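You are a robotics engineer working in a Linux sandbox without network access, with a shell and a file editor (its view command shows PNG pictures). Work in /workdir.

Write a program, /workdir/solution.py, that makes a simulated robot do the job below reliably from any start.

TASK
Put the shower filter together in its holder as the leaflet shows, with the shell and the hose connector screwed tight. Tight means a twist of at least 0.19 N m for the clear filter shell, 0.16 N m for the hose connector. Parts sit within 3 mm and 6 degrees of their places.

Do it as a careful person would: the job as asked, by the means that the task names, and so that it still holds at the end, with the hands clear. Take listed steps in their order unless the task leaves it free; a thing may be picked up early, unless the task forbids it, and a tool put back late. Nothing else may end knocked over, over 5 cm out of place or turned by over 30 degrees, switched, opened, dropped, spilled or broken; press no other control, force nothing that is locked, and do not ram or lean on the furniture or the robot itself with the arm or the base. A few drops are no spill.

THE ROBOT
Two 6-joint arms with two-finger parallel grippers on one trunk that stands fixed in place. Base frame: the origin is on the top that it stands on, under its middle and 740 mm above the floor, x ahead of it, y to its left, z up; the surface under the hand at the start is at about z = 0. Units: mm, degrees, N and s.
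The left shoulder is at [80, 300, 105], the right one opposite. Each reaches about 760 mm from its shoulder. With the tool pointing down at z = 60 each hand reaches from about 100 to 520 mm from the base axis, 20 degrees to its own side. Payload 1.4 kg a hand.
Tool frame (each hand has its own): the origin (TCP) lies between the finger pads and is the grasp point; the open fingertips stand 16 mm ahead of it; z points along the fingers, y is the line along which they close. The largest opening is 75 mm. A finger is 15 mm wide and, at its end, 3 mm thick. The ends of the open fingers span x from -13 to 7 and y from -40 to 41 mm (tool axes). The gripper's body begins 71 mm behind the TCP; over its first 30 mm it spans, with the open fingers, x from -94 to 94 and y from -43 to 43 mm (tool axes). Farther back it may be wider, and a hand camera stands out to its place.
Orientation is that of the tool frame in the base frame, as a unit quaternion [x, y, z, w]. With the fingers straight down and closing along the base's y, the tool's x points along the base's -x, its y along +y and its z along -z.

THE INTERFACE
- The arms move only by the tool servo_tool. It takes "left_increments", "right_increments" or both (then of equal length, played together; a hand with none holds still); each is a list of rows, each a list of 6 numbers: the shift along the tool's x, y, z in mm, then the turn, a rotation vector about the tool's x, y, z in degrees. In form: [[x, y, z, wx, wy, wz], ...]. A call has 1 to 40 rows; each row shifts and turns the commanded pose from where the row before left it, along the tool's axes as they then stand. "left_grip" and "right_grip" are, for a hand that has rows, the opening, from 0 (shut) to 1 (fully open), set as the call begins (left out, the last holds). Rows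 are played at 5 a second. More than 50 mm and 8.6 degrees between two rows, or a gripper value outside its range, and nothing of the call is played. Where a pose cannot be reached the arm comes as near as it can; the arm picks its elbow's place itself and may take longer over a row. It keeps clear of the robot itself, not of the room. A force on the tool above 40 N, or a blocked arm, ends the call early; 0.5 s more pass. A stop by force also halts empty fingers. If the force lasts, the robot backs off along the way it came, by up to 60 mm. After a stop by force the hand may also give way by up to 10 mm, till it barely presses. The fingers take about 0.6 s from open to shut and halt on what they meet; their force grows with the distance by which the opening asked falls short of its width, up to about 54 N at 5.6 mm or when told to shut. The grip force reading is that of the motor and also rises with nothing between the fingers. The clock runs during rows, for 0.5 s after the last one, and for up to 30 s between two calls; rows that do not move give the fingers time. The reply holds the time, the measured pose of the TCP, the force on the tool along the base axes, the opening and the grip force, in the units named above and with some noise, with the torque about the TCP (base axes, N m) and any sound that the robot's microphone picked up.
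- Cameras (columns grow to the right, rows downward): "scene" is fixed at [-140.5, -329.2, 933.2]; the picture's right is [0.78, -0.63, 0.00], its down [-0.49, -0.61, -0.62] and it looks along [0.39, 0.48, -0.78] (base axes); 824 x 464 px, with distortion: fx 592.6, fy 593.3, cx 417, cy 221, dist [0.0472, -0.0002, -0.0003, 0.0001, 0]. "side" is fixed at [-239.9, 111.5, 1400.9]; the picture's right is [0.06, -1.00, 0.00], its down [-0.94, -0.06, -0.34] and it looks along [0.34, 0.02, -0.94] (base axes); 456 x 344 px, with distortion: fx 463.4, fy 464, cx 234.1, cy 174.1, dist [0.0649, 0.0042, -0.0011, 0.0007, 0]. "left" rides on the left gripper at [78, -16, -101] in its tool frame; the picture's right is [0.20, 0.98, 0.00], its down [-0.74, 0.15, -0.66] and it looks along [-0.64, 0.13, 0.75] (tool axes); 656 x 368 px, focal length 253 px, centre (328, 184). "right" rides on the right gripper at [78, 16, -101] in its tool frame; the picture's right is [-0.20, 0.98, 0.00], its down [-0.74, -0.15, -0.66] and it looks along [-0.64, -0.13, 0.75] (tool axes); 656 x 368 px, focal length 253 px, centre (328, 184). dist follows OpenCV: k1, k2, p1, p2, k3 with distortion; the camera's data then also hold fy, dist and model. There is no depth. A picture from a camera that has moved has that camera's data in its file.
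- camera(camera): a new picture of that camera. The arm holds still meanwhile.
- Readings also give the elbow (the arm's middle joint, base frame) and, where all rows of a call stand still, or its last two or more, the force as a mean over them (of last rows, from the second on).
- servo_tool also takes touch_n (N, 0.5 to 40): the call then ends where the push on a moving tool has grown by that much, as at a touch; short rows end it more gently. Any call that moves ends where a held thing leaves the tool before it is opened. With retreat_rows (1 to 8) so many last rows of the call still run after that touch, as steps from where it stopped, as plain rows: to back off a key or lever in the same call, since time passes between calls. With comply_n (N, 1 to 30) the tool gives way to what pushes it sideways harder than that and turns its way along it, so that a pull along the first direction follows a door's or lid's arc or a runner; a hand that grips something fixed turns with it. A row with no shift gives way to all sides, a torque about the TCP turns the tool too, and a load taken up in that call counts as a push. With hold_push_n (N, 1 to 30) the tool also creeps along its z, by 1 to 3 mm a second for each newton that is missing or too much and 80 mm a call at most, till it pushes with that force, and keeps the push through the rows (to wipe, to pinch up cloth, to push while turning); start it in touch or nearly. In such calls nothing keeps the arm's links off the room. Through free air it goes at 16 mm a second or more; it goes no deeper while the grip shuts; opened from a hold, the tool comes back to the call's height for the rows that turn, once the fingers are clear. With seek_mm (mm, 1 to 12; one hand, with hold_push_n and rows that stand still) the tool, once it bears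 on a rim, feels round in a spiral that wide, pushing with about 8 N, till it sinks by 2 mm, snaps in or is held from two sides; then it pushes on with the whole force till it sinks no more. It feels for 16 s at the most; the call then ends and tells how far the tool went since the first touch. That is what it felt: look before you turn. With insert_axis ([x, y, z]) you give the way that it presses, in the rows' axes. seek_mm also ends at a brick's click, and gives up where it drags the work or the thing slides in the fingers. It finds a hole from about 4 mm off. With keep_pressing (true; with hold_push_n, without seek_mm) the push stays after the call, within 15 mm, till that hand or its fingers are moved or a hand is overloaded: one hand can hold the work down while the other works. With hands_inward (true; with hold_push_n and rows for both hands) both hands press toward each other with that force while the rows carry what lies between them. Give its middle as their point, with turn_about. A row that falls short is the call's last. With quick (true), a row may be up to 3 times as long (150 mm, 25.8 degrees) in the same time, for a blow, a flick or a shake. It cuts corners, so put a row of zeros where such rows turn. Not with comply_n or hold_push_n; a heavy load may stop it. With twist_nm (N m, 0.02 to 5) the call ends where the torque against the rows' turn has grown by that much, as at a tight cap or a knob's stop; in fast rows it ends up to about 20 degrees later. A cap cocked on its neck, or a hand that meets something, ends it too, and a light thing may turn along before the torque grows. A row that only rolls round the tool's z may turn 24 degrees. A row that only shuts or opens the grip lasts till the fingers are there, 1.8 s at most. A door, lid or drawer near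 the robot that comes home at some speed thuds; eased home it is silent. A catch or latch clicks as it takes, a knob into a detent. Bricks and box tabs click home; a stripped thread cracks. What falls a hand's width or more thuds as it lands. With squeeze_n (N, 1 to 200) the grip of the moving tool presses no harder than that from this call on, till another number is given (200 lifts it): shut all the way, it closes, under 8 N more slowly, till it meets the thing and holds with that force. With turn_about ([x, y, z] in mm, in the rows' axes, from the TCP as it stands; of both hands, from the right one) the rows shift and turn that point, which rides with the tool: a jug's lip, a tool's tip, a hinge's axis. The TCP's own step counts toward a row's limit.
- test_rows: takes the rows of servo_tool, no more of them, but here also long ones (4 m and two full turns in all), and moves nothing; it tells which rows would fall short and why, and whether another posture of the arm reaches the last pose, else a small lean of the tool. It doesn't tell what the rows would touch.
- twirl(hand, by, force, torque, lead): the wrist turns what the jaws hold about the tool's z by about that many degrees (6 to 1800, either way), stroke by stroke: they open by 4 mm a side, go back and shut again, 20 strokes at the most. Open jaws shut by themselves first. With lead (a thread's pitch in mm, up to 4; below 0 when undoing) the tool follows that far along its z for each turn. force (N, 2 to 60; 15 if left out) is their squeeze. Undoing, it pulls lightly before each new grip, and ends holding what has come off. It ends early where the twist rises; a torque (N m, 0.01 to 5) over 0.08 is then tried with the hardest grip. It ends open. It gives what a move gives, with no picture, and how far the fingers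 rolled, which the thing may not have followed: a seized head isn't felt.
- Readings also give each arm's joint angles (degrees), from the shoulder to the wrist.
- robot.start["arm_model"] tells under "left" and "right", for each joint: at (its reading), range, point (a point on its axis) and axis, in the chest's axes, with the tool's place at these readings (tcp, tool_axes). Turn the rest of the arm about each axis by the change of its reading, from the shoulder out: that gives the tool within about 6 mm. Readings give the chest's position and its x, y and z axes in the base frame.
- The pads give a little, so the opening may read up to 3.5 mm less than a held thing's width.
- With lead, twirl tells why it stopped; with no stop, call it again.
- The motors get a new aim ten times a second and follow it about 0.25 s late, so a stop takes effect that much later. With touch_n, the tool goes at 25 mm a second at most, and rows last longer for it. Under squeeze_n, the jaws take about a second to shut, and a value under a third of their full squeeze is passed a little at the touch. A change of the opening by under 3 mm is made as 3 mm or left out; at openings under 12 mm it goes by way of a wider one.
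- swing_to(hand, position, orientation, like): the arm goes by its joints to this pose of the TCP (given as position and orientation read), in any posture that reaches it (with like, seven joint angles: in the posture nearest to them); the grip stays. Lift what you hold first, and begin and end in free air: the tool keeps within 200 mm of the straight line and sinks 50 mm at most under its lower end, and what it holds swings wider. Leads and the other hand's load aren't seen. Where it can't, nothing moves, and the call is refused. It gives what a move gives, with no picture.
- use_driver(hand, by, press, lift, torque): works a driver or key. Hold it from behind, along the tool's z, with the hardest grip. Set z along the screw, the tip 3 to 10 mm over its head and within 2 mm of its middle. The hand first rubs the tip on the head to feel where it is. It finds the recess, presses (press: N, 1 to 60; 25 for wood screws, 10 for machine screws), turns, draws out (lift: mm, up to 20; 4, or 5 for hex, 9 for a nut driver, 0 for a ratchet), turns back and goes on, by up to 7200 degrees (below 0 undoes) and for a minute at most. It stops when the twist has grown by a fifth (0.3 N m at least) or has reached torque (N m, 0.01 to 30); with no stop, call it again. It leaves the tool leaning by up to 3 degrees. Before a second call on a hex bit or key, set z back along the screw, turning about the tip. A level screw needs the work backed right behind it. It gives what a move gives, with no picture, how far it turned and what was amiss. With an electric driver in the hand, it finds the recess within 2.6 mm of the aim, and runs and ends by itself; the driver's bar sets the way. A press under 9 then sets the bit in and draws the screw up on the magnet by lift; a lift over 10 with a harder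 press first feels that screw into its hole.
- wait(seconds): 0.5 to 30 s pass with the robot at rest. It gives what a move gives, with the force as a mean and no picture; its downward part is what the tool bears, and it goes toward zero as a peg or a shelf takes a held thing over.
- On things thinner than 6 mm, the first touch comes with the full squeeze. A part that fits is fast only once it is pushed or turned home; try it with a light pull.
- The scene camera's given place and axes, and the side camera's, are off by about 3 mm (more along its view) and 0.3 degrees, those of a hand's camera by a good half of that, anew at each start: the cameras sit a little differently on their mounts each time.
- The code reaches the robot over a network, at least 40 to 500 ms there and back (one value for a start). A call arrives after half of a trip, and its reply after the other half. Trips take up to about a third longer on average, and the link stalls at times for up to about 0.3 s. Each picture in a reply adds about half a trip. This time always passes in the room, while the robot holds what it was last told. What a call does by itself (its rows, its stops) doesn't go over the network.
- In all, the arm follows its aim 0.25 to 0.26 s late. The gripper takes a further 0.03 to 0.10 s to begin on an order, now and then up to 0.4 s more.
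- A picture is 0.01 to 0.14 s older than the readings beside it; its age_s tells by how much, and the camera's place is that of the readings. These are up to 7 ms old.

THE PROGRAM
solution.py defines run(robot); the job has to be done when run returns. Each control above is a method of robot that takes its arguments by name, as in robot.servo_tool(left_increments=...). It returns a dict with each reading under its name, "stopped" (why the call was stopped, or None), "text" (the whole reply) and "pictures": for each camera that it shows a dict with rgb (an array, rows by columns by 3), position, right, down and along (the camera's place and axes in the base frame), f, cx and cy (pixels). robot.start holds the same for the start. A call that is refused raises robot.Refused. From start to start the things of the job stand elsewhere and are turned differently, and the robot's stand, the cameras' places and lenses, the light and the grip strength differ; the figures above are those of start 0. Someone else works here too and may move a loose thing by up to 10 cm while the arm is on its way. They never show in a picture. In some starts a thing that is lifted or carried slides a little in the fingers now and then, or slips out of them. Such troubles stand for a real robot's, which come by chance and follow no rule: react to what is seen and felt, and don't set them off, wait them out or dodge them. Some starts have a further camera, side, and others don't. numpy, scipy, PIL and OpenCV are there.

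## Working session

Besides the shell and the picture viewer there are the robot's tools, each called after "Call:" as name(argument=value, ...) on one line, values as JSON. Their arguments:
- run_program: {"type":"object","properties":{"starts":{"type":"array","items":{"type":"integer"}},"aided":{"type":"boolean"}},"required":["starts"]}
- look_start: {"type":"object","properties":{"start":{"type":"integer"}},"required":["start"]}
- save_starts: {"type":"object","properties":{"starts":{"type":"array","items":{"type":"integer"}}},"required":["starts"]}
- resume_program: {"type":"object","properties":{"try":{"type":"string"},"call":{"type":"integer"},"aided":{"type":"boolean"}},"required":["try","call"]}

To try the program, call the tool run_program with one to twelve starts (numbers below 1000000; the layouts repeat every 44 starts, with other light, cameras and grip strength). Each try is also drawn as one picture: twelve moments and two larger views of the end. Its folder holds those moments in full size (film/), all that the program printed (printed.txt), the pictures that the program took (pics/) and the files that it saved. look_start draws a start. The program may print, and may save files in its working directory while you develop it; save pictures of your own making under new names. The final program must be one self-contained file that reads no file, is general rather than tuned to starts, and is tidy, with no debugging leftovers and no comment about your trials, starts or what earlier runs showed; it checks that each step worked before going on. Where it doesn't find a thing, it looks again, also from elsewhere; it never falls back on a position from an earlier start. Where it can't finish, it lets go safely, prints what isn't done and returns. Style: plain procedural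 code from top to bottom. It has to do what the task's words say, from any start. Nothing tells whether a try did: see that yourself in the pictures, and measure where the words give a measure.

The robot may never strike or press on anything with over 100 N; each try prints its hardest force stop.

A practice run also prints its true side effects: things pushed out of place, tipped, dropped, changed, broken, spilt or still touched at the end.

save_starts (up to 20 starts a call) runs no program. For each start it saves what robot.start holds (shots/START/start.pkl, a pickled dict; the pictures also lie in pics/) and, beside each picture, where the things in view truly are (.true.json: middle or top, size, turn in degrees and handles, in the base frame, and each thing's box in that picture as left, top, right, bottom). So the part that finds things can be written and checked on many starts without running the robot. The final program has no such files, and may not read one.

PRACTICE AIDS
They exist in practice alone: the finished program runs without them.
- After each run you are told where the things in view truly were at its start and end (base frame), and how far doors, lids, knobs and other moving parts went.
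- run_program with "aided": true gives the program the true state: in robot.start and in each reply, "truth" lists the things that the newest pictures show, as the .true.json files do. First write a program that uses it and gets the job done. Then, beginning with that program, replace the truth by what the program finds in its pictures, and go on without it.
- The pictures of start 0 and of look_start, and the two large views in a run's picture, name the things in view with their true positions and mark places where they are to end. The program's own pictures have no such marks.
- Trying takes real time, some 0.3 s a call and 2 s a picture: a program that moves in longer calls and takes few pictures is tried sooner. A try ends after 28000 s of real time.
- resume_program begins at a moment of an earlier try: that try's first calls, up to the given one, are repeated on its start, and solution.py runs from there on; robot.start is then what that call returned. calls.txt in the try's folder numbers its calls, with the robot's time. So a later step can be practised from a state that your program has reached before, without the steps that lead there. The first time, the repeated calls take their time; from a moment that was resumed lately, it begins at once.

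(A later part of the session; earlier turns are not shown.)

```bash
cd /workdir && cat lib/c_motion.py lib/d_vision.py
```

```text
# ---------------------------------------------------------------- moving

# How far the command has to lead each joint against its friction, rising and falling.
USUAL_DRAG = np.array([[0.42, 0.9, 0.75, 0.95, 0.8, 0.8], [-0.42, -0.9, -1.25, -0.95, -0.8, -0.8]])
PAD_MIDDLE = np.array([-3.0, 0.0, 8.0])
LIFTED = np.array([0.0, 5.0, -10.0, -15.0, 0.0, 0.0])
RAISED = np.array([0.0, -22.0, -8.0, -12.0, 0.0, 0.0])


def take_readings(reply):
    job.reply = reply
    for hand, arm in job.arms.items():
        q = read_joints(reply, hand)
        arm.heading = np.where(np.abs(q - arm.q) > 0.06, np.sign(q - arm.q), arm.heading)
        arm.q, arm.opening = q, reply[hand + "_grip_width"]


def stay(hand):
    """Makes the arm's present pose the commanded one."""
    arm = job.arms[hand]
    arm.aim = arm.q
    try:
        take_readings(job.robot.swing_to(hand=hand, position=job.reply[hand + "_position"], like=job.reply[hand + "_joint angles"],
                                         orientation=job.reply[hand + "_orientation"]))
    except job.robot.Refused:
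        arm.aim = arm.q + np.where(arm.heading > 0, *USUAL_DRAG)


def command(hand, aims, opening=None, **options):
    """Plays commanded joint angles, a row each. Returns why the robot stopped early, or None."""
    arm = job.arms[hand]
    rows = []
    for a, b in zip([arm.aim, *aims], aims):
        for count in range(2, 200):
            poses = tool_pose(hand, np.linspace(a, b, count))
            steps = nudge_of(inv(poses[:-1]) @ poses[1:])
            if norm(steps[:, :3], axis=1).max() < 48 and norm(steps[:, 3:], axis=1).max() < 8.3:
                break
        rows += steps.tolist()
    if opening is not None:
        options[hand + "_grip"] = float(np.clip(opening / FULL_OPENING, 0, 1))
    for first in range(0, len(rows), 40):
        take_readings(job.robot.servo_tool(**{hand + "_increments": rows[first:first + 40]}, **options))
        stopped = job.reply["stopped"]
        if stopped:
            arm.aim = arm.q
            if arm.load or "left the tool" not in stopped:
                return stopped
            return command(hand, aims[norm(aims - arm.q, axis=1).argmin():], None, **options)
        if "out of reach" in job.reply["text"]:
            arm.barred.append(true_joints(hand))
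            stay(hand)
            return "the %s arm does not get any farther" % hand
    arm.aim = aims[-1]
    return None


def follow(hand, path, free=True, rest=3, **options):
    """Leads the arm through true joint angles. In free air it also learns the joints' friction."""
    arm = job.arms[hand]
    at, heading, aims = arm.q, arm.heading, []
    for q in path:
        step = q - at - joint_error(hand, q, heading)
        if aims and np.abs(step).max() < 0.04:
            aims.append(aims[-1])
            continue
        moving = np.abs(step) > 0.04
        heading = np.where(moving, np.sign(step), heading)
        at = np.where(moving, q - joint_error(hand, q, heading), at)
        aims.append(at + np.where(moving, np.where(heading > 0, *arm.drag), arm.drag.mean(0)))
    aims = np.clip(aims + aims[-1:] * rest, LOW + 0.8, HIGH - 0.8)
    stopped = command(hand, aims, **options)
    if free and not stopped:
        for way, sign in enumerate((1, -1)):
            lead = np.clip(arm.aim - arm.q, USUAL_DRAG[way] - 1.5, USUAL_DRAG[way] + 1.5)
            arm.drag[way] += 0.6 * (moving & (heading == sign)) * (lead - arm.drag[way])
    return stopped


def go(hand, path, **options):
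    """Follows a path that has to be free."""
    stopped = follow(hand, path, **options)
    if stopped:
        raise Trouble(stopped)


def slopes_at(hand, point):
    """How a point that rides with the tool moves for each degree of each joint."""
    q = true_joints(hand)
    places = apply(tool_pose(hand, q + 0.01 * np.eye(7, 6)), point[None])[:, 0]
    return (places[:6] - places[6]).T / 0.01


def trim(hand, point, place, within):
    """Brings a point that rides with the tool to a place, by the shoulder and the wrist alone.

    A joint that is to move only a little takes a run-up, for from rest it would stick or jump.
    """
    for _ in range(8):
        error = place - apply(true_tool(hand), point[None])[0]
        if norm(error[:2]) < within and abs(error[2]) < 1.5:
            break
        slopes, step = slopes_at(hand, point), np.zeros(6)
        for joints, weights in (([3, 4], np.array([1, 1, 0.1])), ([1, 3, 4], np.ones(3))):
            system = np.vstack([weights[:, None] * slopes[:, joints], 0.2 * np.eye(len(joints))])
            step[joints] = np.linalg.lstsq(system, np.r_[weights * error, np.zeros(len(joints))], rcond=None)[0]
            left = error - slopes @ step
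            if norm(left[:2]) < within and abs(left[2]) < 1.5:
                break
        step = np.where(np.abs(step) * norm(slopes, axis=0) < 0.5 * within, 0, step.clip(-2.5, 2.5))
        run_up = np.where(np.abs(step) < 0.6, -0.7 * np.sign(step), 0)
        run_up[1] = min(step[1], 0) - 0.6 if step[1] and step[1] < 0.6 else 0
        go(hand, true_joints(hand) + ([run_up] * 3 + [step] if run_up.any() else [step]))


def settle(hand, goal, within):
    """Corrects the arm till its pads are that many mm from where the goal puts them."""
    if np.abs(goal - true_joints(hand)).max() > 0.5:
        go(hand, [goal])
    trim(hand, PAD_MIDDLE, apply(tool_pose(hand, goal), PAD_MIDDLE[None])[0], within)


def joint_line(hand, corners, pace=1.0):
    """Joint angles in short steps from the first corner through the others."""
    path = []
    for a, b in zip(corners[:-1], corners[1:]):
        places = tool_pose(hand, np.linspace(a, b, 9))[:, :3, 3]
        steps = max(norm(np.diff(places, axis=0), axis=1).max() * 8 / 28, np.abs(b - a).max() / 7,
                    (abs(b[0] - a[0]) + abs((b - a)[1:4].sum()) + np.abs(b - a)[4:].sum()) / 7.5) / pace
        path.extend(np.linspace(a, b, int(steps) + 2)[1:])


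def straight_line(hand, pose, step):
    start = true_tool(hand)
    change = nudge_of(inv(start) @ pose)
    steps = int(max(norm(change[:3]) / step, norm(change[3:]) / 5)) + 1
    path = joints_for(hand, start @ nudge(np.outer(np.arange(1, steps + 1) / steps, change)))
    if joint_room(hand, path).min() < -1:
        raise Trouble("the arm does not reach along its way")
    return path


def glide(hand, pose, step=10.0, within=None, **options):
    """Moves the tool in a straight line."""
    path = straight_line(hand, pose, step)
    go(hand, path, **options)
    if within:
        settle(hand, path[-1], within)


def detours(hand, q):
    """Postures over the given one by which the arm can leave it or come to it."""
    raised = RAISED + [q[0], 0, 0, 0, 0.5 * q[4], q[5]]
    above = joints_for(hand, rise(45.0) @ tool_pose(hand, q))
    lift = [above] if joint_room(hand, above) > 2 else []
    return [[], lift, [q + 0.3 * (raised - q)], lift + [q + 0.6 * (raised - q)], lift + [raised],
            lift + [raised, RAISED + [q[0], 0, 0, 0, 0, 0]]]


def travel(hand, goal, opening=None, within=None):
    """Moves the arm to true joint angles by the shortest way that keeps clear of everything."""
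    arm, start = job.arms[hand], true_joints(hand)
    paths = [joint_line(hand, [start, *leave, *come[::-1], goal], 0.6 if arm.load else 1.0)
             for leave in detours(hand, start) for come in detours(hand, goal)]
    best, least = None, np.inf
    for path in sorted(paths, key=len):
        fine = np.vstack([np.linspace(a, b, 2, endpoint=False) for a, b in zip([start, *path], path)] + [goal])
        gaps = clearance(hand, fine, max(arm.opening, opening or 0), arm.load)
        places = tool_pose(hand, fine)[:, :3, 3]
        gone = np.r_[0, norm(np.diff(places, axis=0), axis=1).cumsum()]
        wanted = np.minimum(25.0, np.minimum(gaps[0] + 0.15 * gone, gaps[-1] + 0.15 * (gone[-1] - gone)) - 3)
        lack = max((wanted - gaps).max(), 0) + 10 * max(min(gaps[0], gaps[-1], 5) - gaps.min() - 3, 0)
        away = [norm(places[:, :2] - places[end, :2], axis=1) + places[end, 2] - 12 for end in (0, -1)]
        lack += 0.1 * max((np.minimum(np.minimum(*away), 190 if arm.load else 130) - places[:, 2]).max(), 0)
        if lack < least:
            best, least = path, lack
        if lack == 0:
            break
    if least > 45:
        raise Trouble("no free way for the %s arm" % hand)
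    go(hand, best, opening=opening)
    if within:
        settle(hand, goal, within)


def parked(hand):
    return RAISED + [45 * SIDE[hand], 0, 0, 0, 0, 0]


def park(hand):
    if np.abs(true_joints(hand) - parked(hand)).max() > 8:
        travel(hand, parked(hand))


def set_grip(hand, opening, squeeze=200, rows=4):
    """Works the fingers while the arm rests."""
    arm = job.arms[hand]
    command(hand, np.tile(arm.q + arm.drag.mean(0), (rows, 1)), opening, squeeze_n=squeeze)
    return arm.opening


# ---------------------------------------------------------------- fitting outlines to pictures

FINGER_CORNERS = np.array([(x, y, z) for z, front, back, thick in ((16, 7, -13, 3), (-19, 10, -24, 8), (-60, 11, -70, 25),
                                                                  (-70, 11, -88, 26))
                           for x in (front, back) for y in (0, thick)], float)


def picture_pose(picture):
    axes = np.array([picture["right"], picture["down"], picture["along"]]).T
    return frame(picture["position"], Rotation.from_matrix(axes).as_matrix())


def make_view(picture, camera):
    """A picture made ready for fitting: no distortion, its gradients, and which pixels the fingers leave free."""
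    rgb = np.ascontiguousarray(picture["rgb"], np.uint8)
    lens = np.array([[picture["f"], 0, picture["cx"] - 0.5], [0, picture.get("fy", picture["f"]), picture["cy"] - 0.5],
                     [0, 0, 1]])
    free = np.ones(rgb.shape[:2], np.uint8)
    if picture.get("dist") is not None:
        rgb, free = (cv2.undistort(image, lens, np.asarray(picture["dist"], float)) for image in (rgb, free))
    colours = cv2.cvtColor(rgb, cv2.COLOR_RGB2YCrCb).astype(np.float32)
    soft = cv2.GaussianBlur(np.dstack([110 * np.log(colours[..., 0] + 40), 1.5 * colours[..., 1:]]), (0, 0), 0.7)
    view = SimpleNamespace(camera=camera, rgb=rgb, lens=lens, free=free, pose=job.shift @ picture_pose(picture), slack=10.0,
                           gx=cv2.Sobel(soft, -1, 1, 0, scale=0.125), gy=cv2.Sobel(soft, -1, 0, 1, scale=0.125))
    if camera in SIDE:
        arm = job.arms[camera]
        view.q, view.heading = joints_for(camera, picture_pose(picture) @ inv(arm.mount)), arm.heading
        view.slack = 9.0 if len(arm.sightings) > 1 else 40.0
        fingers = np.zeros_like(free)
        fingers[283:] = 1
        for sign in (1, -1):
            corners = (FINGER_CORNERS + [0, arm.opening / 2, 0]) * [1, sign, 1]
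            uv = pixels(view, apply(inv(arm.mount @ nudge(arm.errors[3])), corners)).round().astype(np.int32)
            for first in (0, 4, 8):
                cv2.fillConvexPoly(fingers, cv2.convexHull(uv[first:first + 8]), 1)
        view.free = 1 - cv2.dilate(fingers, np.ones((9, 9), np.uint8))
        view.pose = camera_pose(camera, view.q, view.heading)
    return view


def look(camera):
    return make_view(job.robot.camera(camera=camera)["pictures"][camera], camera)


def camera_pose(hand, q, heading, errors=None):
    """Where a hand's camera truly is at the joint angles read."""
    arm = job.arms[hand]
    errors = arm.errors if errors is None else errors
    return tool_pose(hand, q + joint_error(hand, q, heading, errors)) @ arm.mount @ nudge(errors[3])


def pixels(view, points):
    """Pixels of points given in the camera's axes."""
    return points[..., :2] / np.maximum(points[..., 2:], 1.0) * np.diag(view.lens)[:2] + view.lens[:2, 2]


def usable(view, points):
    """Which points (in the camera's axes) fall on free pixels."""
    uv = pixels(view, points).round().astype(int)
    height, width = view.free.shape
    inside = (points[..., 2] > 20) & (uv > 2).all(-1) & (uv < [width - 3, height - 3]).all(-1)
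    return inside & (view.free[uv[..., 1].clip(0, height - 1), uv[..., 0].clip(0, width - 1)] > 0)


def hidden(points, eye, solids, grown):
    """Which points lie behind upright cylinders, grown by so much, as seen from the eye."""
    d = eye - points
    a = np.maximum((d[:, :2] ** 2).sum(1), 1e-9)
    b = (points[:, :2] * d[:, :2]).sum(1) / a
    c = (points[:, :2] ** 2).sum(1)
    dz = np.where(np.abs(d[:, 2]) < 1e-6, 1e-6, d[:, 2])
    hit = np.zeros(len(points), bool)
    for r, z0, z1 in solids:
        half = np.sqrt(np.maximum(b * b - (c - (r + grown) ** 2) / a, 0))
        t0, t1 = (z0 - grown - points[:, 2]) / dz, (z1 + grown - points[:, 2]) / dz
        enter = np.maximum(np.maximum(-b - half, np.minimum(t0, t1)), 0)
        hit |= enter < np.minimum(np.minimum(half - b, np.maximum(t0, t1)), 1)
    return hit


def outline(name, eye):
    """Points on a thing's edges as seen from the eye: rows of place, tangent, outward direction and tone."""
    rows = []

    def line(a, b, out, count, tone):
        places = a + np.outer((np.arange(count) + 0.5) / count, b - a)
        rows.append(np.c_[places, np.tile(np.r_[(b - a) / norm(b - a), out, tone], (count, 1))])

    def ring(middle, r, count, tone):
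        axes = turn(2, np.arange(count) * 360 / count)
        rows.append(np.c_[middle + r * axes[..., 0], axes[..., 1], axes[..., 0], np.full(count, tone)])

    for z, r, count, tone in SHAPES[name].rings:
        ring(z * UP, r, count, tone)
    for r, z0, z1, count, tone in SHAPES[name].walls:
        spread = np.arccos(min(r / max(np.hypot(*eye[:2]), 1e-6), 1.0))
        for out in turn(2, np.degrees(np.arctan2(eye[1], eye[0]) + np.array([spread, -spread])))[..., 0]:
            line(r * out + z0 * UP, r * out + z1 * UP, out, count, tone)
    if name == "holder":
        for side, axes in enumerate(turn(2, [0, 90, 180, 270])):
            out, half = axes[:, 0], PLATE[side % 2]
            along, top = axes[:, 1] * (PLATE[1 - side % 2] - 4), out * (half - 0.3) + (PLATE[2] - 0.3) * UP
            ring(np.sign(out + axes[:, 1]).round() * [38, 53, 0] + 12 * UP, 4.1, 10, 1)
            if out @ eye > half:
                line(out * half - along, out * half + along, out, 16, -1)
            else:
                line(top - along, top + along, out, 32, -1)
            if out @ eye > half + 0.3 * eye[2]:
                line(top - along, top + along, out, 16, 1)
    rows = np.vstack(rows)
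    return rows[~hidden(rows[:, :3], eye, SHAPES[name].solids, -0.25)]


def traced(view, name, pose, others):
    """The visible edge points of a thing at a pose: places on it, pixels, normals in the picture and tones."""
    seen = inv(view.pose) @ pose
    rows = outline(name, inv(seen)[:3, 3])
    keep = usable(view, apply(seen, rows[:, :3]))
    for other, where in others.items():
        if other != name and other in SHAPES:
            to_other = inv(where)
            keep &= ~hidden(apply(to_other @ pose, rows[:, :3]), (to_other @ view.pose)[:3, 3], SHAPES[other].solids, 0.7)
    rows = rows[keep]
    uv, ahead, outside = (pixels(view, apply(seen, rows[:, :3] + 0.2 * step)) for step in (0, rows[:, 3:6], rows[:, 6:9]))
    normals = (ahead - uv)[:, ::-1] * [-1, 1] / np.maximum(norm(ahead - uv, axis=1, keepdims=True), 1e-9)
    normals *= np.where(((outside - uv) * normals).sum(1, keepdims=True) < 0, -1, 1)
    return rows[:, :3], uv, normals, rows[:, 9]


def nearest_edges(view, uv, normals, tones, reach):
    """For each point, how far along its normal the fitting edge lies, and how clear that edge is (0 to 1)."""
    offsets = np.arange(-np.ceil(reach * 2) - 1, np.ceil(reach * 2) + 2) * 0.5
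    tangents = normals[:, ::-1] * [1, -1]
    gx = gy = 0
    for side in (-1.0, 0.0, 1.0):
        at = (uv[:, None] + offsets[:, None] * normals[:, None] + side * tangents[:, None]).astype(np.float32)
        gx = gx + cv2.remap(view.gx, at, None, cv2.INTER_CUBIC) / 3
        gy = gy + cv2.remap(view.gy, at, None, cv2.INTER_CUBIC) / 3
    across, along = (gx * v[:, None, :1] + gy * v[:, None, 1:] for v in (normals, tangents))
    across[..., 0] *= across[..., 0] * tones[:, None] <= 0
    strength = np.sqrt(np.maximum((across ** 2).sum(-1) - 1.5 * (along ** 2).sum(-1), 0))
    mid = strength[:, 1:-1]
    merit = ((mid >= strength[:, :-2]) & (mid > strength[:, 2:])) * mid / (mid + 6.0)
    merit *= np.exp(-0.5 * (offsets[1:-1] / (0.7 * reach)) ** 2)
    k = merit.argmax(1) + 1
    a, b, c = (strength[np.arange(len(uv)), k + d] for d in (-1, 0, 1))
    shift = offsets[k] + 0.25 * np.clip((a - c) / np.minimum(a - 2 * b + c, -1e-6), -1, 1)
    return shift, (merit.max(1) > 0) * b / (b + 6.0)


def edge_maps(view):
    """For twelve directions, how clear an edge lies at or next to each pixel."""
    if not hasattr(view, "maps"):
        xx, xy, yy = ((a * b).sum(-1) for a, b in ((view.gx, view.gx), (view.gx, view.gy), (view.gy, view.gy)))
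        view.maps = []
        for angle in np.arange(12) * np.pi / 6:
            edge = np.sqrt(np.maximum((xx - yy) * np.cos(angle) + 2 * xy * np.sin(angle) - 0.6 * (xx + yy), 0) / 0.4)
            edge = cv2.dilate((edge / (edge + 8)).astype(np.float32), np.ones((3, 3), np.uint8))
            view.maps.append(np.where(view.free, cv2.GaussianBlur(edge, (0, 0), 1.0), np.float32(0.15)))
    return view.maps


def search(view, name, poses, reach, others, keep=4):
    """Slides the outlines of these poses over the picture and gives the best matches, swung about the camera."""
    maps = np.pad(edge_maps(view), ((0, 0), (reach, reach), (reach, reach)), constant_values=0.15)
    found = []
    for pose in poses:
        _, uv, normals, _ = traced(view, name, pose, others)
        if len(uv) < 15:
            continue
        ways = np.round(np.arctan2(normals[:, 1], normals[:, 0]) / np.pi * 12).astype(int) % 12
        total = sum(maps[way, v:v + 2 * reach + 1, u:u + 2 * reach + 1] for (u, v), way in zip(uv.round().astype(int), ways))
        for _ in range(2):
            _, score, _, at = cv2.minMaxLoc(total)
            cv2.circle(total, at, 3, 0, -1)
            a, b = (inv(view.lens) @ np.append(uv.mean(0) + shift, 1) for shift in (0, np.array(at) - reach))
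            swing = nudge(np.r_[0, 0, 0, np.degrees(np.cross(a, b) / norm(a) / norm(b))])
            found.append((score / len(uv), view.pose @ swing @ inv(view.pose) @ pose))
    return [pose for _, pose in sorted(found, key=lambda f: -f[0])[:keep]]


def refine(view, name, pose, expected, spread, others, reaches=(4, 3, 2, 2, 1.5, 1.5)):
    """Fits a thing's pose to the edges. It is held near the expected pose by the spread (mm, degrees; its own axes)."""
    fit = SimpleNamespace(pose=pose, support=0.0, points=0, information=np.zeros((6, 6)))
    prior = np.diag(np.asarray(spread, float) ** -2)
    for reach in reaches:
        places, uv, normals, tones = traced(view, name, fit.pose, others)
        if len(uv) < 15:
            fit.support = 0.0
            break
        shift, weight = nearest_edges(view, uv, normals, tones, reach)
        weight = weight / (1 + (shift / (0.4 * reach)) ** 2) ** 2
        moved = pixels(view, apply(inv(view.pose) @ fit.pose @ nudge(0.01 * np.eye(6)), places))
        slopes = ((moved - uv) * normals).sum(-1) / 0.01
        fit.information, fit.support, fit.points = (slopes * weight) @ slopes.T, weight.mean(), len(uv)
        pull = (slopes * weight) @ shift - prior @ nudge_of(inv(expected) @ fit.pose)
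        fit.pose = fit.pose @ nudge(np.linalg.solve(fit.information + prior, pull))
    return fit


def in_view():
    """All things with their poses, those in the hands included."""
    return dict(job.things, **{arm.load[0]: true_tool(hand) @ arm.load[1] for hand, arm in job.arms.items() if arm.load})


def locate(view, name, expected, spread, reach, trials=None, others=None):
    """The best fit of a thing within so many pixels of its expected pose or of the trial poses."""
    others = in_view() if others is None else others
    starts = [expected] + search(view, name, [expected] if trials is None else trials, reach, others)
    return max((refine(view, name, start, expected, spread, others) for start in starts), key=lambda fit: fit.support)


# ---------------------------------------------------------------- learning the arms' errors from the holder

def calibrate():
    """Fits both arms' errors and the holder's place to all sightings of the holder."""
    def unpack(x):
        errors = USUAL_ERRORS + ERROR_SPREAD * x[3:].reshape(2, 4, 6)
        return job.holder_guess @ frame([*(job.holder_doubt * x[:2]), 0], turn(2, 5 * x[2])), dict(zip(SIDE, errors))

    def misfit(x):
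        holder, errors = unpack(x)
        parts = [x]
        for hand, (q, heading, seen, weight) in sightings.items():
            slip = nudge_of(inv(camera_pose(hand, q, heading, errors[hand]) @ seen) @ holder)
            slip = (weight @ slip[..., None])[..., 0]
            parts.append((slip / (1 + (slip ** 2).sum(1, keepdims=True) / 12) ** 0.35).ravel())
        return np.concatenate(parts)

    sightings = {hand: [np.array(column) for column in zip(*arm.sightings)]
                 for hand, arm in job.arms.items() if arm.sightings}
    job.unknowns = least_squares(misfit, job.unknowns, method="lm", xtol=1e-4, ftol=1e-4).x
    job.things["holder"], errors = unpack(job.unknowns)
    for hand, arm in job.arms.items():
        arm.errors = errors[hand]


def sight_holder(view):
    """Measures the holder in a hand's picture and improves the calibration with it."""
    arm, holder = job.arms[view.camera], job.things["holder"]
    if len(arm.sightings) < 2:
        ray = (inv(view.pose) @ holder)[:3, 3]
        trials = [view.pose @ nudge(np.r_[ray * scale, ray / norm(ray) * angle]) @ inv(view.pose) @ holder
                  for scale in (-0.06, 0, 0.06) for angle in (-10, -5, 0, 5, 10)]
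        fit = locate(view, "holder", holder, [30, 30, 30, 5, 5, 5], 55, trials)
    else:
        fit = locate(view, "holder", holder, [6, 6, 6, 1.5, 1.5, 1.5], 12)
    if fit.support < 0.27 or fit.points < 60:
        return False
    noise = inv(fit.information + 1e-4 * np.eye(6)) + np.diag([0.35, 0.35, 0.5, 0.15, 0.15, 0.12]) ** 2
    arm.sightings.append((view.q, view.heading, inv(view.pose) @ fit.pose, np.linalg.cholesky(inv(noise)).T))
    calibrate()
    view.pose = camera_pose(view.camera, view.q, view.heading)
    return True


def viewpoint(hand, target, distance, roll=None, gap=30.0):
    """Joint angles from which a hand's camera sees the target past the open fingers, as steeply as may be."""
    arm = job.arms[hand]
    swing = np.degrees(np.arctan2(*(target - foot(hand))[1::-1]))
    rolls = np.arange(-90, 91, 30) if roll is None else roll + np.array([-15, 0, 15])
    pitch, lean, rolls, far, low = (g.ravel() for g in np.meshgrid(np.arange(-50, 21, 10), np.arange(-30, 31, 15), rolls,
                                                                   [1.0, 1.2, 1.45], [-0.42, -0.2]))
    axes = turn(2, swing) @ turn(1, pitch) @ turn(0, lean) @ turn(2, rolls) @ DOWNWARD
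    ray = np.stack([0 * low, low, 1 + 0 * low], 1) @ arm.mount[:3, :3].T
    ray = (axes @ (ray / norm(ray, axis=1, keepdims=True))[..., None])[..., 0]
    q = joints_for(hand, frame(target - distance * far[:, None] * ray - axes @ arm.mount[:3, 3], axes))
    cost = 60 * np.abs(np.arccos(-ray[:, 2]) - 0.5) + 60 * (far - 1) + 0.1 * np.abs(q[:, 4])
    cost += 0.1 * np.abs(q[:, 5] - (arm.q[5] if roll is None else roll))
    order = [i for i in np.argsort(cost) if joint_room(hand, q[i]) > 6][:200]
    for i in order:
        if clearance(hand, q[i], FULL_OPENING, arm.load) > gap:
            return q[i]
    return None


def learn_arm(hand):
    """Shows a hand the holder from several sides."""
    arm = job.arms[hand]
    park(other_hand(hand))
    for roll, distance in ((0, 260), (-75, 210), (0, 190), (75, 210), (35, 240), (-35, 240)):
        q = viewpoint(hand, job.things["holder"][:3, 3] + 30 * UP, distance, roll, 30 if arm.sightings else 50)
        if q is not None and len(arm.sightings) < 4:
            travel(hand, q)
            sight_holder(look(hand))
    return len(arm.sightings) >= 2
```

```bash
cd /workdir && cat lib/e_find.py
```

```text
# ---------------------------------------------------------------- finding things anywhere on the table

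REACHABLE = np.array([[-40.0, -620.0], [640.0, 620.0]])
FOOT_PLATE = np.array([(x, y, z) for x in (22, 102) for y in (194, 406) for z in (0, 8)], float)
LEAFLET_CORNERS = LEAFLET * [(x, y, z) for x, z in ((-1, 0), (0.39, 1), (1, 0)) for y in (-1, 1)]
CIRCLE = turn(2, np.arange(0, 360, 15))[..., 0]


def hulls(name):
    """A thing's convex pieces, each as points."""
    if name == "leaflet":
        return [LEAFLET_CORNERS]
    pieces = [np.vstack([r * CIRCLE + z * UP for z in (z0, z1)]) for r, z0, z1 in SHAPES[name].solids]
    if name == "holder":
        pieces.append(PLATE * [(x, y, z) for x in (-1, 1) for y in (-1, 1) for z in (0, 1)])
    return pieces


def paint(view, mask, pieces, pose, corner=(0, 0)):
    """Fills the outlines of convex pieces at a pose into a mask whose corner lies at that pixel."""
    for piece in pieces:
        seen = apply(inv(view.pose) @ pose, piece)
        if (seen[:, 2] > 20).sum() > 2:
            uv = (pixels(view, seen[seen[:, 2] > 20]) - corner).clip(-3000, 3000)
            cv2.fillConvexPoly(mask, cv2.convexHull((8 * uv).round().astype(np.int32)), 1, shift=3)
    return mask


def robot_mask(view):
    """The pixels that show the robot itself."""
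    mask = 1 - view.free
    balls = [MAST_BALLS]
    for hand in SIDE:
        paint(view, mask, [FOOT_PLATE * [1, SIDE[hand], 1]], np.eye(4))
        balls.append(stand_balls(hand))
        middles, radii = arm_balls(hand, true_joints(hand), job.arms[hand].opening, job.arms[hand].load)
        balls.append(np.c_[middles, radii][-8 if hand == view.camera else 0:])
    for *middle, r in np.vstack(balls):
        ray = middle - view.pose[:3, 3]
        across = np.linalg.svd(ray[None])[2][1:]
        if norm(ray) > r + 40:
            paint(view, mask, [middle + (r + 14) * CIRCLE[:, :2] @ across], np.eye(4))
    return mask


def on_table(view, uv, height):
    """Where the rays of pixels reach that height."""
    rays = np.concatenate([uv, np.ones_like(uv[..., :1])], -1) @ (view.pose[:3, :3] @ inv(view.lens)).T
    return view.pose[:3, 3] + rays * (height - view.pose[2, 3]) / np.minimum(rays[..., 2:], -1e-3)


def in_reach(places, more=0):
    return ((places[..., :2] > REACHABLE[0] - [0, more]) & (places[..., :2] < REACHABLE[1] + more)).all(-1)


def ramp(value, zero, one):
    return np.clip((value - zero) / (one - zero), 0, 1).astype(np.float32)


def sort_colours(view):
    """Adds to a view how much each pixel looks like the table and like each thing."""
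    rgb = cv2.GaussianBlur(view.rgb.astype(np.float32), (0, 0), 0.6) + 8
    light, blue = np.log(rgb.mean(-1)), np.log(rgb[..., 2] / rgb[..., 0])
    places = on_table(view, np.dstack(np.meshgrid(np.arange(light.shape[1]), np.arange(light.shape[0]))), 0.0)
    view.robot, view.beyond = robot_mask(view), ~in_reach(places, 60)
    table = ~view.beyond & (view.robot == 0) & (blue > 0.08)
    table &= blue > 0.75 * np.median(np.append(blue[table], 0.4))

    def relative(values):
        usual = np.median(np.append(values[table], 0.4))
        return values - (cv2.blur(values * table, (101, 101)) + 0.02 * usual) / (cv2.blur(1.0 * table, (101, 101)) + 0.02)

    light, blue = relative(light), relative(blue)
    rough = view.rough = np.sqrt(np.abs(cv2.blur(light ** 2, (5, 5)) - cv2.blur(light, (5, 5)) ** 2))
    view.table = ramp(blue, -0.19, -0.09) * ramp(light, -1.2, -0.8) * ramp(light, 0.55, 0.35)
    other, black = 1 - view.table, ramp(light, -0.95, -1.35)
    orange = cv2.dilate(ramp(blue, -0.65, -0.95) * ramp(light, -1.2, -0.7), np.ones((5, 5)))
    plain = other * (1 - orange)
    busy = cv2.GaussianBlur(np.minimum(rough, 0.3), (0, 0), 2.2 * view.lens[0, 0] / max(view.pose[2, 3], 120))
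    view.like = {"leaflet": other * (0.5 + 0.5 * ramp(light, -0.3, 0.1)),
                 "holder": plain * np.maximum(ramp(light, 0.0, -0.3), 0.6 * ramp(rough, 0.1, 0.25)),
                 "strainer": other * (0.3 + 0.7 * orange) * (1 - black),
                 "core": black,
                 "sleeve": plain * np.maximum(ramp(blue, -0.27, -0.39) * ramp(light, -0.6, 0.0), 0.35),
                 "shell": np.maximum(other, ramp(blue, -0.05, -0.12)) * (1 - orange) * (1 - black)
                 * (0.7 + 0.3 * ramp(blue, -0.46, -0.36) * ramp(light, -0.7, -0.3)),
                 "connector": np.maximum(0.4 * plain * (1 - 0.6 * black), ramp(busy, 0.06, 0.17)) * (1 - orange)}
    view.table *= view.free


def evidence(view, name):
    """For each pixel, what speaks for its lying inside a thing's outline, and just outside it."""
    if not hasattr(view, "like"):
        sort_colours(view)
    taken = np.zeros_like(view.free)
    for other, pose in job.things.items():
        if other != name:
            paint(view, taken, hulls(other), pose)
    open_ = (cv2.dilate(taken, np.ones((5, 5), np.uint8)) | view.robot | view.beyond) == 0
    like = view.like[name]
    return np.dstack([open_ * (1.4 * like - 0.4) * (1 - view.table * (like < 0.5)) - view.table * (like < 0.5),
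                      -0.8 * open_ * (like + 1 - view.table) / 2]).astype(np.float32)


def match(view, gains, name, pose, slack):
    """How well a picture bears out a thing within so many mm of a pose (1 at best), and where it fits best."""
    pieces = hulls(name)
    points = np.vstack(pieces)
    middle = (points.min(0) + points.max(0)) / 2
    size, middle = norm(points - middle, axis=1).max(), apply(pose, middle[None])[0]
    ray = apply(inv(view.pose), middle[None])[0]
    if ray[2] < 0.5 * size + 20:
        return 0.0, pose
    cell = size / (36 if name == "leaflet" else 18)
    half, play = int(1.15 * size / cell) + 5, int(slack / cell) + 1
    swing = Rotation.align_vectors([ray], [UP])[0].as_matrix()
    aimed = SimpleNamespace(pose=view.pose @ frame(axes=swing),
                            lens=np.array([[norm(ray) / cell, 0, half + play], [0, norm(ray) / cell, half + play], [0, 0, 1]]))
    patch = cv2.warpPerspective(gains, aimed.lens @ swing.T @ inv(view.lens), (2 * (half + play) + 1,) * 2)
    inside = paint(aimed, np.zeros((2 * half + 1,) * 2, np.uint8), pieces, pose, (play, play))
    rim = cv2.dilate(inside, np.ones((9, 9), np.uint8)) - cv2.dilate(inside, np.ones((3, 3), np.uint8))
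    template = np.dstack([inside / inside.sum(), rim / max(rim.sum(), 1)]).astype(np.float32)
    shifts = np.hypot(*np.mgrid[-play:play + 1, -play:play + 1]) / play
    _, score, _, at = cv2.minMaxLoc(cv2.matchTemplate(patch, template, cv2.TM_CCORR) - 0.02 * shifts ** 2)
    return score, frame(on_table(aimed, np.array(at) + half, middle[2]) - middle) @ pose


def spots(view, gains, name):
    """The places on the table where a picture has the most of a thing's look."""
    if name == "leaflet":
        return [np.array([x, y, 0.0]) for x in (460, 560, 660) for y in range(-400, 401, 100)]
    part = SHAPES[name]
    width = 0.5 * part.radius * view.lens[0, 0] / max(1.25 * view.pose[2, 3], 150)
    heat, found = cv2.GaussianBlur(np.maximum(gains[..., 0], 0) ** 2, (0, 0), max(width, 1.5)), []
    for _ in range(8):
        _, top, _, at = cv2.minMaxLoc(heat)
        cv2.circle(heat, at, int(4 * width) + 2, 0, -1)
        if top > 0.08:
            found.append(on_table(view, np.array(at), min(part.height / 2, 30)) * [1, 1, 0])
    return found


def resting(name, lying):
    """A thing's poses on the table with its middle over the origin."""
    if name not in PARTS:
        return spin(np.arange(-32, 33, 8) if name == "leaflet" else np.arange(-90, 90, 10))
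    pose = frame(axes=turn(1, lying * (123 if name == "strainer" else 90))) @ rise(-SHAPES[name].height / 2)
    pose = rise(-apply(pose, np.vstack(hulls(name)))[:, 2].min()) @ pose
    return spin(np.arange(0, 360, 15) if lying else [0]) @ pose


def middle_of(name, pose):
    return pose[:3, 3] + pose[:3, 2] * (SHAPES[name].height / 2 if name in SHAPES else 0)


def about_middle(name, pose, angle):
    """The pose turned about the upright line through the thing's middle."""
    middle = frame(middle_of(name, pose))
    return middle @ spin(angle) @ inv(middle) @ pose


def upright(pose):
    return pose[2, 2] > 0.9


def detect(name, views):
    """The pose of a thing that the pictures bear out best, and how well."""
    gains = [evidence(view, name) for view in views]
    rests = np.concatenate([resting(name, lying) for lying in (False, True)[:1 + (name in PARTS)]])
    trials = []
    for view, gain in zip(views, gains):
        for spot in spots(view, gain, name):
            slack = 60 if name == "leaflet" else 0.4 * SHAPES[name].height + 8
            score, pose = max((match(view, gain, name, frame(spot) @ rest, slack) for rest in rests), key=lambda m: m[0])
            if score > 0.1 and in_reach(pose[:3, 3], 90 if name == "leaflet" else 0):
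                trials.append((score, view, gain, pose))
    best, most = None, 0.0
    for _, view, gain, pose in sorted(trials, key=lambda t: -t[0])[:8]:
        for step in (3.0, 1.5):
            turned = [about_middle(name, pose, step * k) for k in (0, -1, 1)]
            pose = max((match(view, gain, name, p, 12) for p in turned), key=lambda m: m[0])[1]
        matches = [match(other, other_gain, name, pose, max(other.slack, view.slack)) for other, other_gain in zip(views, gains)]
        scores = np.array([score for score, _ in matches])
        if scores.sum() > most:
            weights = np.maximum(scores, 0) ** 3 / np.array([other.slack for other in views]) ** 2
            best, most = frame(np.average([p[:3, 3] for _, p in matches], 0, weights), pose[:3, :3]), scores.sum()
    return best, most


def fit_on_table(view, name, pose):
    """Fits the edges of a loose part near a pose."""
    spread = [8, 8, 2.5, 0.5, 0.5, 0.01] if upright(pose) else [2.5, 8, 8, 8, 0.5, 0.01]
    trials = [about_middle(name, pose, angle) for angle in ((0,) if upright(pose) else (-5, 0, 5))]
    return locate(view, name, pose, spread, 8, trials)


def see_part(view, name, slack):
    """Measures a loose part within so many mm of where it is thought to be. Returns whether it is there."""
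    score, pose = match(view, evidence(view, name), name, job.things[name], slack)
    fit = max((fit_on_table(view, name, start) for start in (pose, job.things[name])), key=lambda fit: fit.support)
    print("   see_part", name, round(score, 2))
    if score + fit.support < 0.5:
        return False
    job.things[name] = fit.pose if fit.support > 0.12 else pose
    return True


def glitter(view, pose):
    """How much glitters where the shell at this pose has its metal band and its threaded stub."""
    rings = [(r * CIRCLE + z * UP) for r, z in ((28.5, 86.5), (6.0, 93.0), (6.0, 98.0))]
    shares = []
    for points in (rings[0], np.vstack(rings[1:])):
        seen = apply(inv(view.pose) @ pose, points)
        u, v = pixels(view, seen[usable(view, seen)]).round().astype(int).T
        shares.append(ramp(view.rough[v, u], 0.06, 0.2).sum() / max(len(u), 8))
    return np.mean(shares)


def recognise(view, name):
    """Seeks a part in the whole of a close picture, standing or lying. Returns whether it is there."""
    gains, (pose, score) = evidence(view, name), detect(name, [view])
    guesses = [job.things[name]]
    if score > 0.3:
        place = frame(middle_of(name, pose) * [1, 1, 0])
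        lying = max((match(view, gains, name, place @ rest, 15) for rest in resting(name, True)), key=lambda m: m[0])[1]
        guesses += [place @ resting(name, False)[0], lying, about_middle(name, lying, 180)]
    ranked = []
    for guess in guesses:
        fit = fit_on_table(view, name, match(view, gains, name, guess, 25)[1])
        merit = match(view, gains, name, fit.pose, 2)[0] + 1.5 * fit.support
        ranked.append((merit + (0.6 * glitter(view, fit.pose) if name == "shell" else 0.05 * upright(guess)), fit.pose))
        print("   guess", np.round([ranked[-1][0], merit, fit.support], 2), middle_of(name, fit.pose).round(), fit.pose[:3, 2].round(1))
    merit, job.things[name] = max(ranked, key=lambda r: r[0])
    return merit > 0.85


def inspect(name, hand):
    """Has a close look at a part, and at its neighbours. Returns whether it is there."""
    for _ in range(3):
        middle = middle_of(name, job.things[name])
        q = viewpoint(hand, middle, 170)
        if q is None:
            hand = other_hand(hand)
            continue
        park(other_hand(hand))
        travel(hand, q, FULL_OPENING)
        view = look(hand)
        for other in PARTS:
            if other in job.things and other != name and other not in job.seated and upright(job.things[other]):
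                see_part(view, other, 16)
        if not recognise(view, name):
            break
        if norm(middle_of(name, job.things[name]) - middle) < 35:
            return True
    del job.things[name]
    return False


def fixed_views():
    """The pictures of the fixed cameras, with both arms out of the way."""
    for hand in SIDE:
        park(hand)
    return [look(camera) for camera in job.cameras]


def survey_views(near):
    """Yields pictures of the whole table from the raised hands, beginning near a place."""
    stations = [(hand, RAISED + [swing * SIDE[hand], 0, 0, 0, -38 * way * SIDE[hand], 90 * way * SIDE[hand]])
                for hand in SIDE for swing, way in ((-75, 1), (-35, 1), (10, 1), (55, -1), (-100, -1), (-55, -1), (-10, -1))]
    for hand, q in sorted(stations, key=lambda s: norm(tool_pose(*s)[:2, 3] - near[:2])):
        park(other_hand(hand))
        travel(hand, q, FULL_OPENING)
        yield look(hand)


def nearer_hand(place):
    return "left" if place[1] > 0 else "right"


def find(name):
    """Seeks a part with the fixed cameras, then with those of the hands, and has a close look at each likely spot."""
    near = job.last_seen.get(name, job.things["holder"][:3, 3])
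    for views in chain([fixed_views()], ([view] for view in survey_views(near))):
        pose, score = detect(name, views)
        if score > 0.25:
            job.things[name] = pose
            if inspect(name, nearer_hand(pose[:3, 3])):
                return
    raise Trouble("the %s is nowhere to be seen" % name)


def note_things(views):
    """Enters what the pictures show of the things that are not known yet."""
    for name in ("leaflet", "holder", "strainer", "sleeve", "core", "shell", "connector"):
        if name not in job.things:
            pose, score = detect(name, views)
            if score > (0.5 if name == "holder" else 0.3 if name == "leaflet" else 0.4):
                job.things[name] = pose
                if name == "holder":
                    job.holder_guess, job.holder_doubt = pose, 0.6 * min(view.slack for view in views)


def survey():
    """Finds the things, and learns from the holder where the hands truly are."""
    views = [make_view(job.robot.start["pictures"][camera], camera) for camera in job.cameras]
    for view in views:
        sort_colours(view)
    for hand in SIDE:
        follow(hand, joint_line(hand, [true_joints(hand), LIFTED, parked(hand)]))
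    note_things(views + fixed_views())
    stations = survey_views(np.array([250.0, 0.0]))
    while not {"leaflet", "holder"} <= set(job.things) and (view := next(stations, None)):
        note_things([view])
    if "holder" not in job.things:
        raise Trouble("the holder is nowhere to be seen")
    first = nearer_hand(job.things["holder"][:3, 3])
    job.hands = [hand for hand in (first, other_hand(first)) if learn_arm(hand)]
    if not job.hands:
        raise Trouble("no hand's camera makes out the holder")
    if job.holder_doubt < 10:
        job.shift = frame(job.things["holder"][:3, 3] - job.holder_guess[:3, 3])
        job.things.update({name: job.shift @ pose for name, pose in job.things.items() if name != "holder"})
    for name in sorted(set(PARTS) & set(job.things), key=lambda name: -job.things[name][1, 3]):
        inspect(name, nearer_hand(job.things[name][:3, 3]))
    for name in PARTS:
        if name not in job.things:
            find(name)
```

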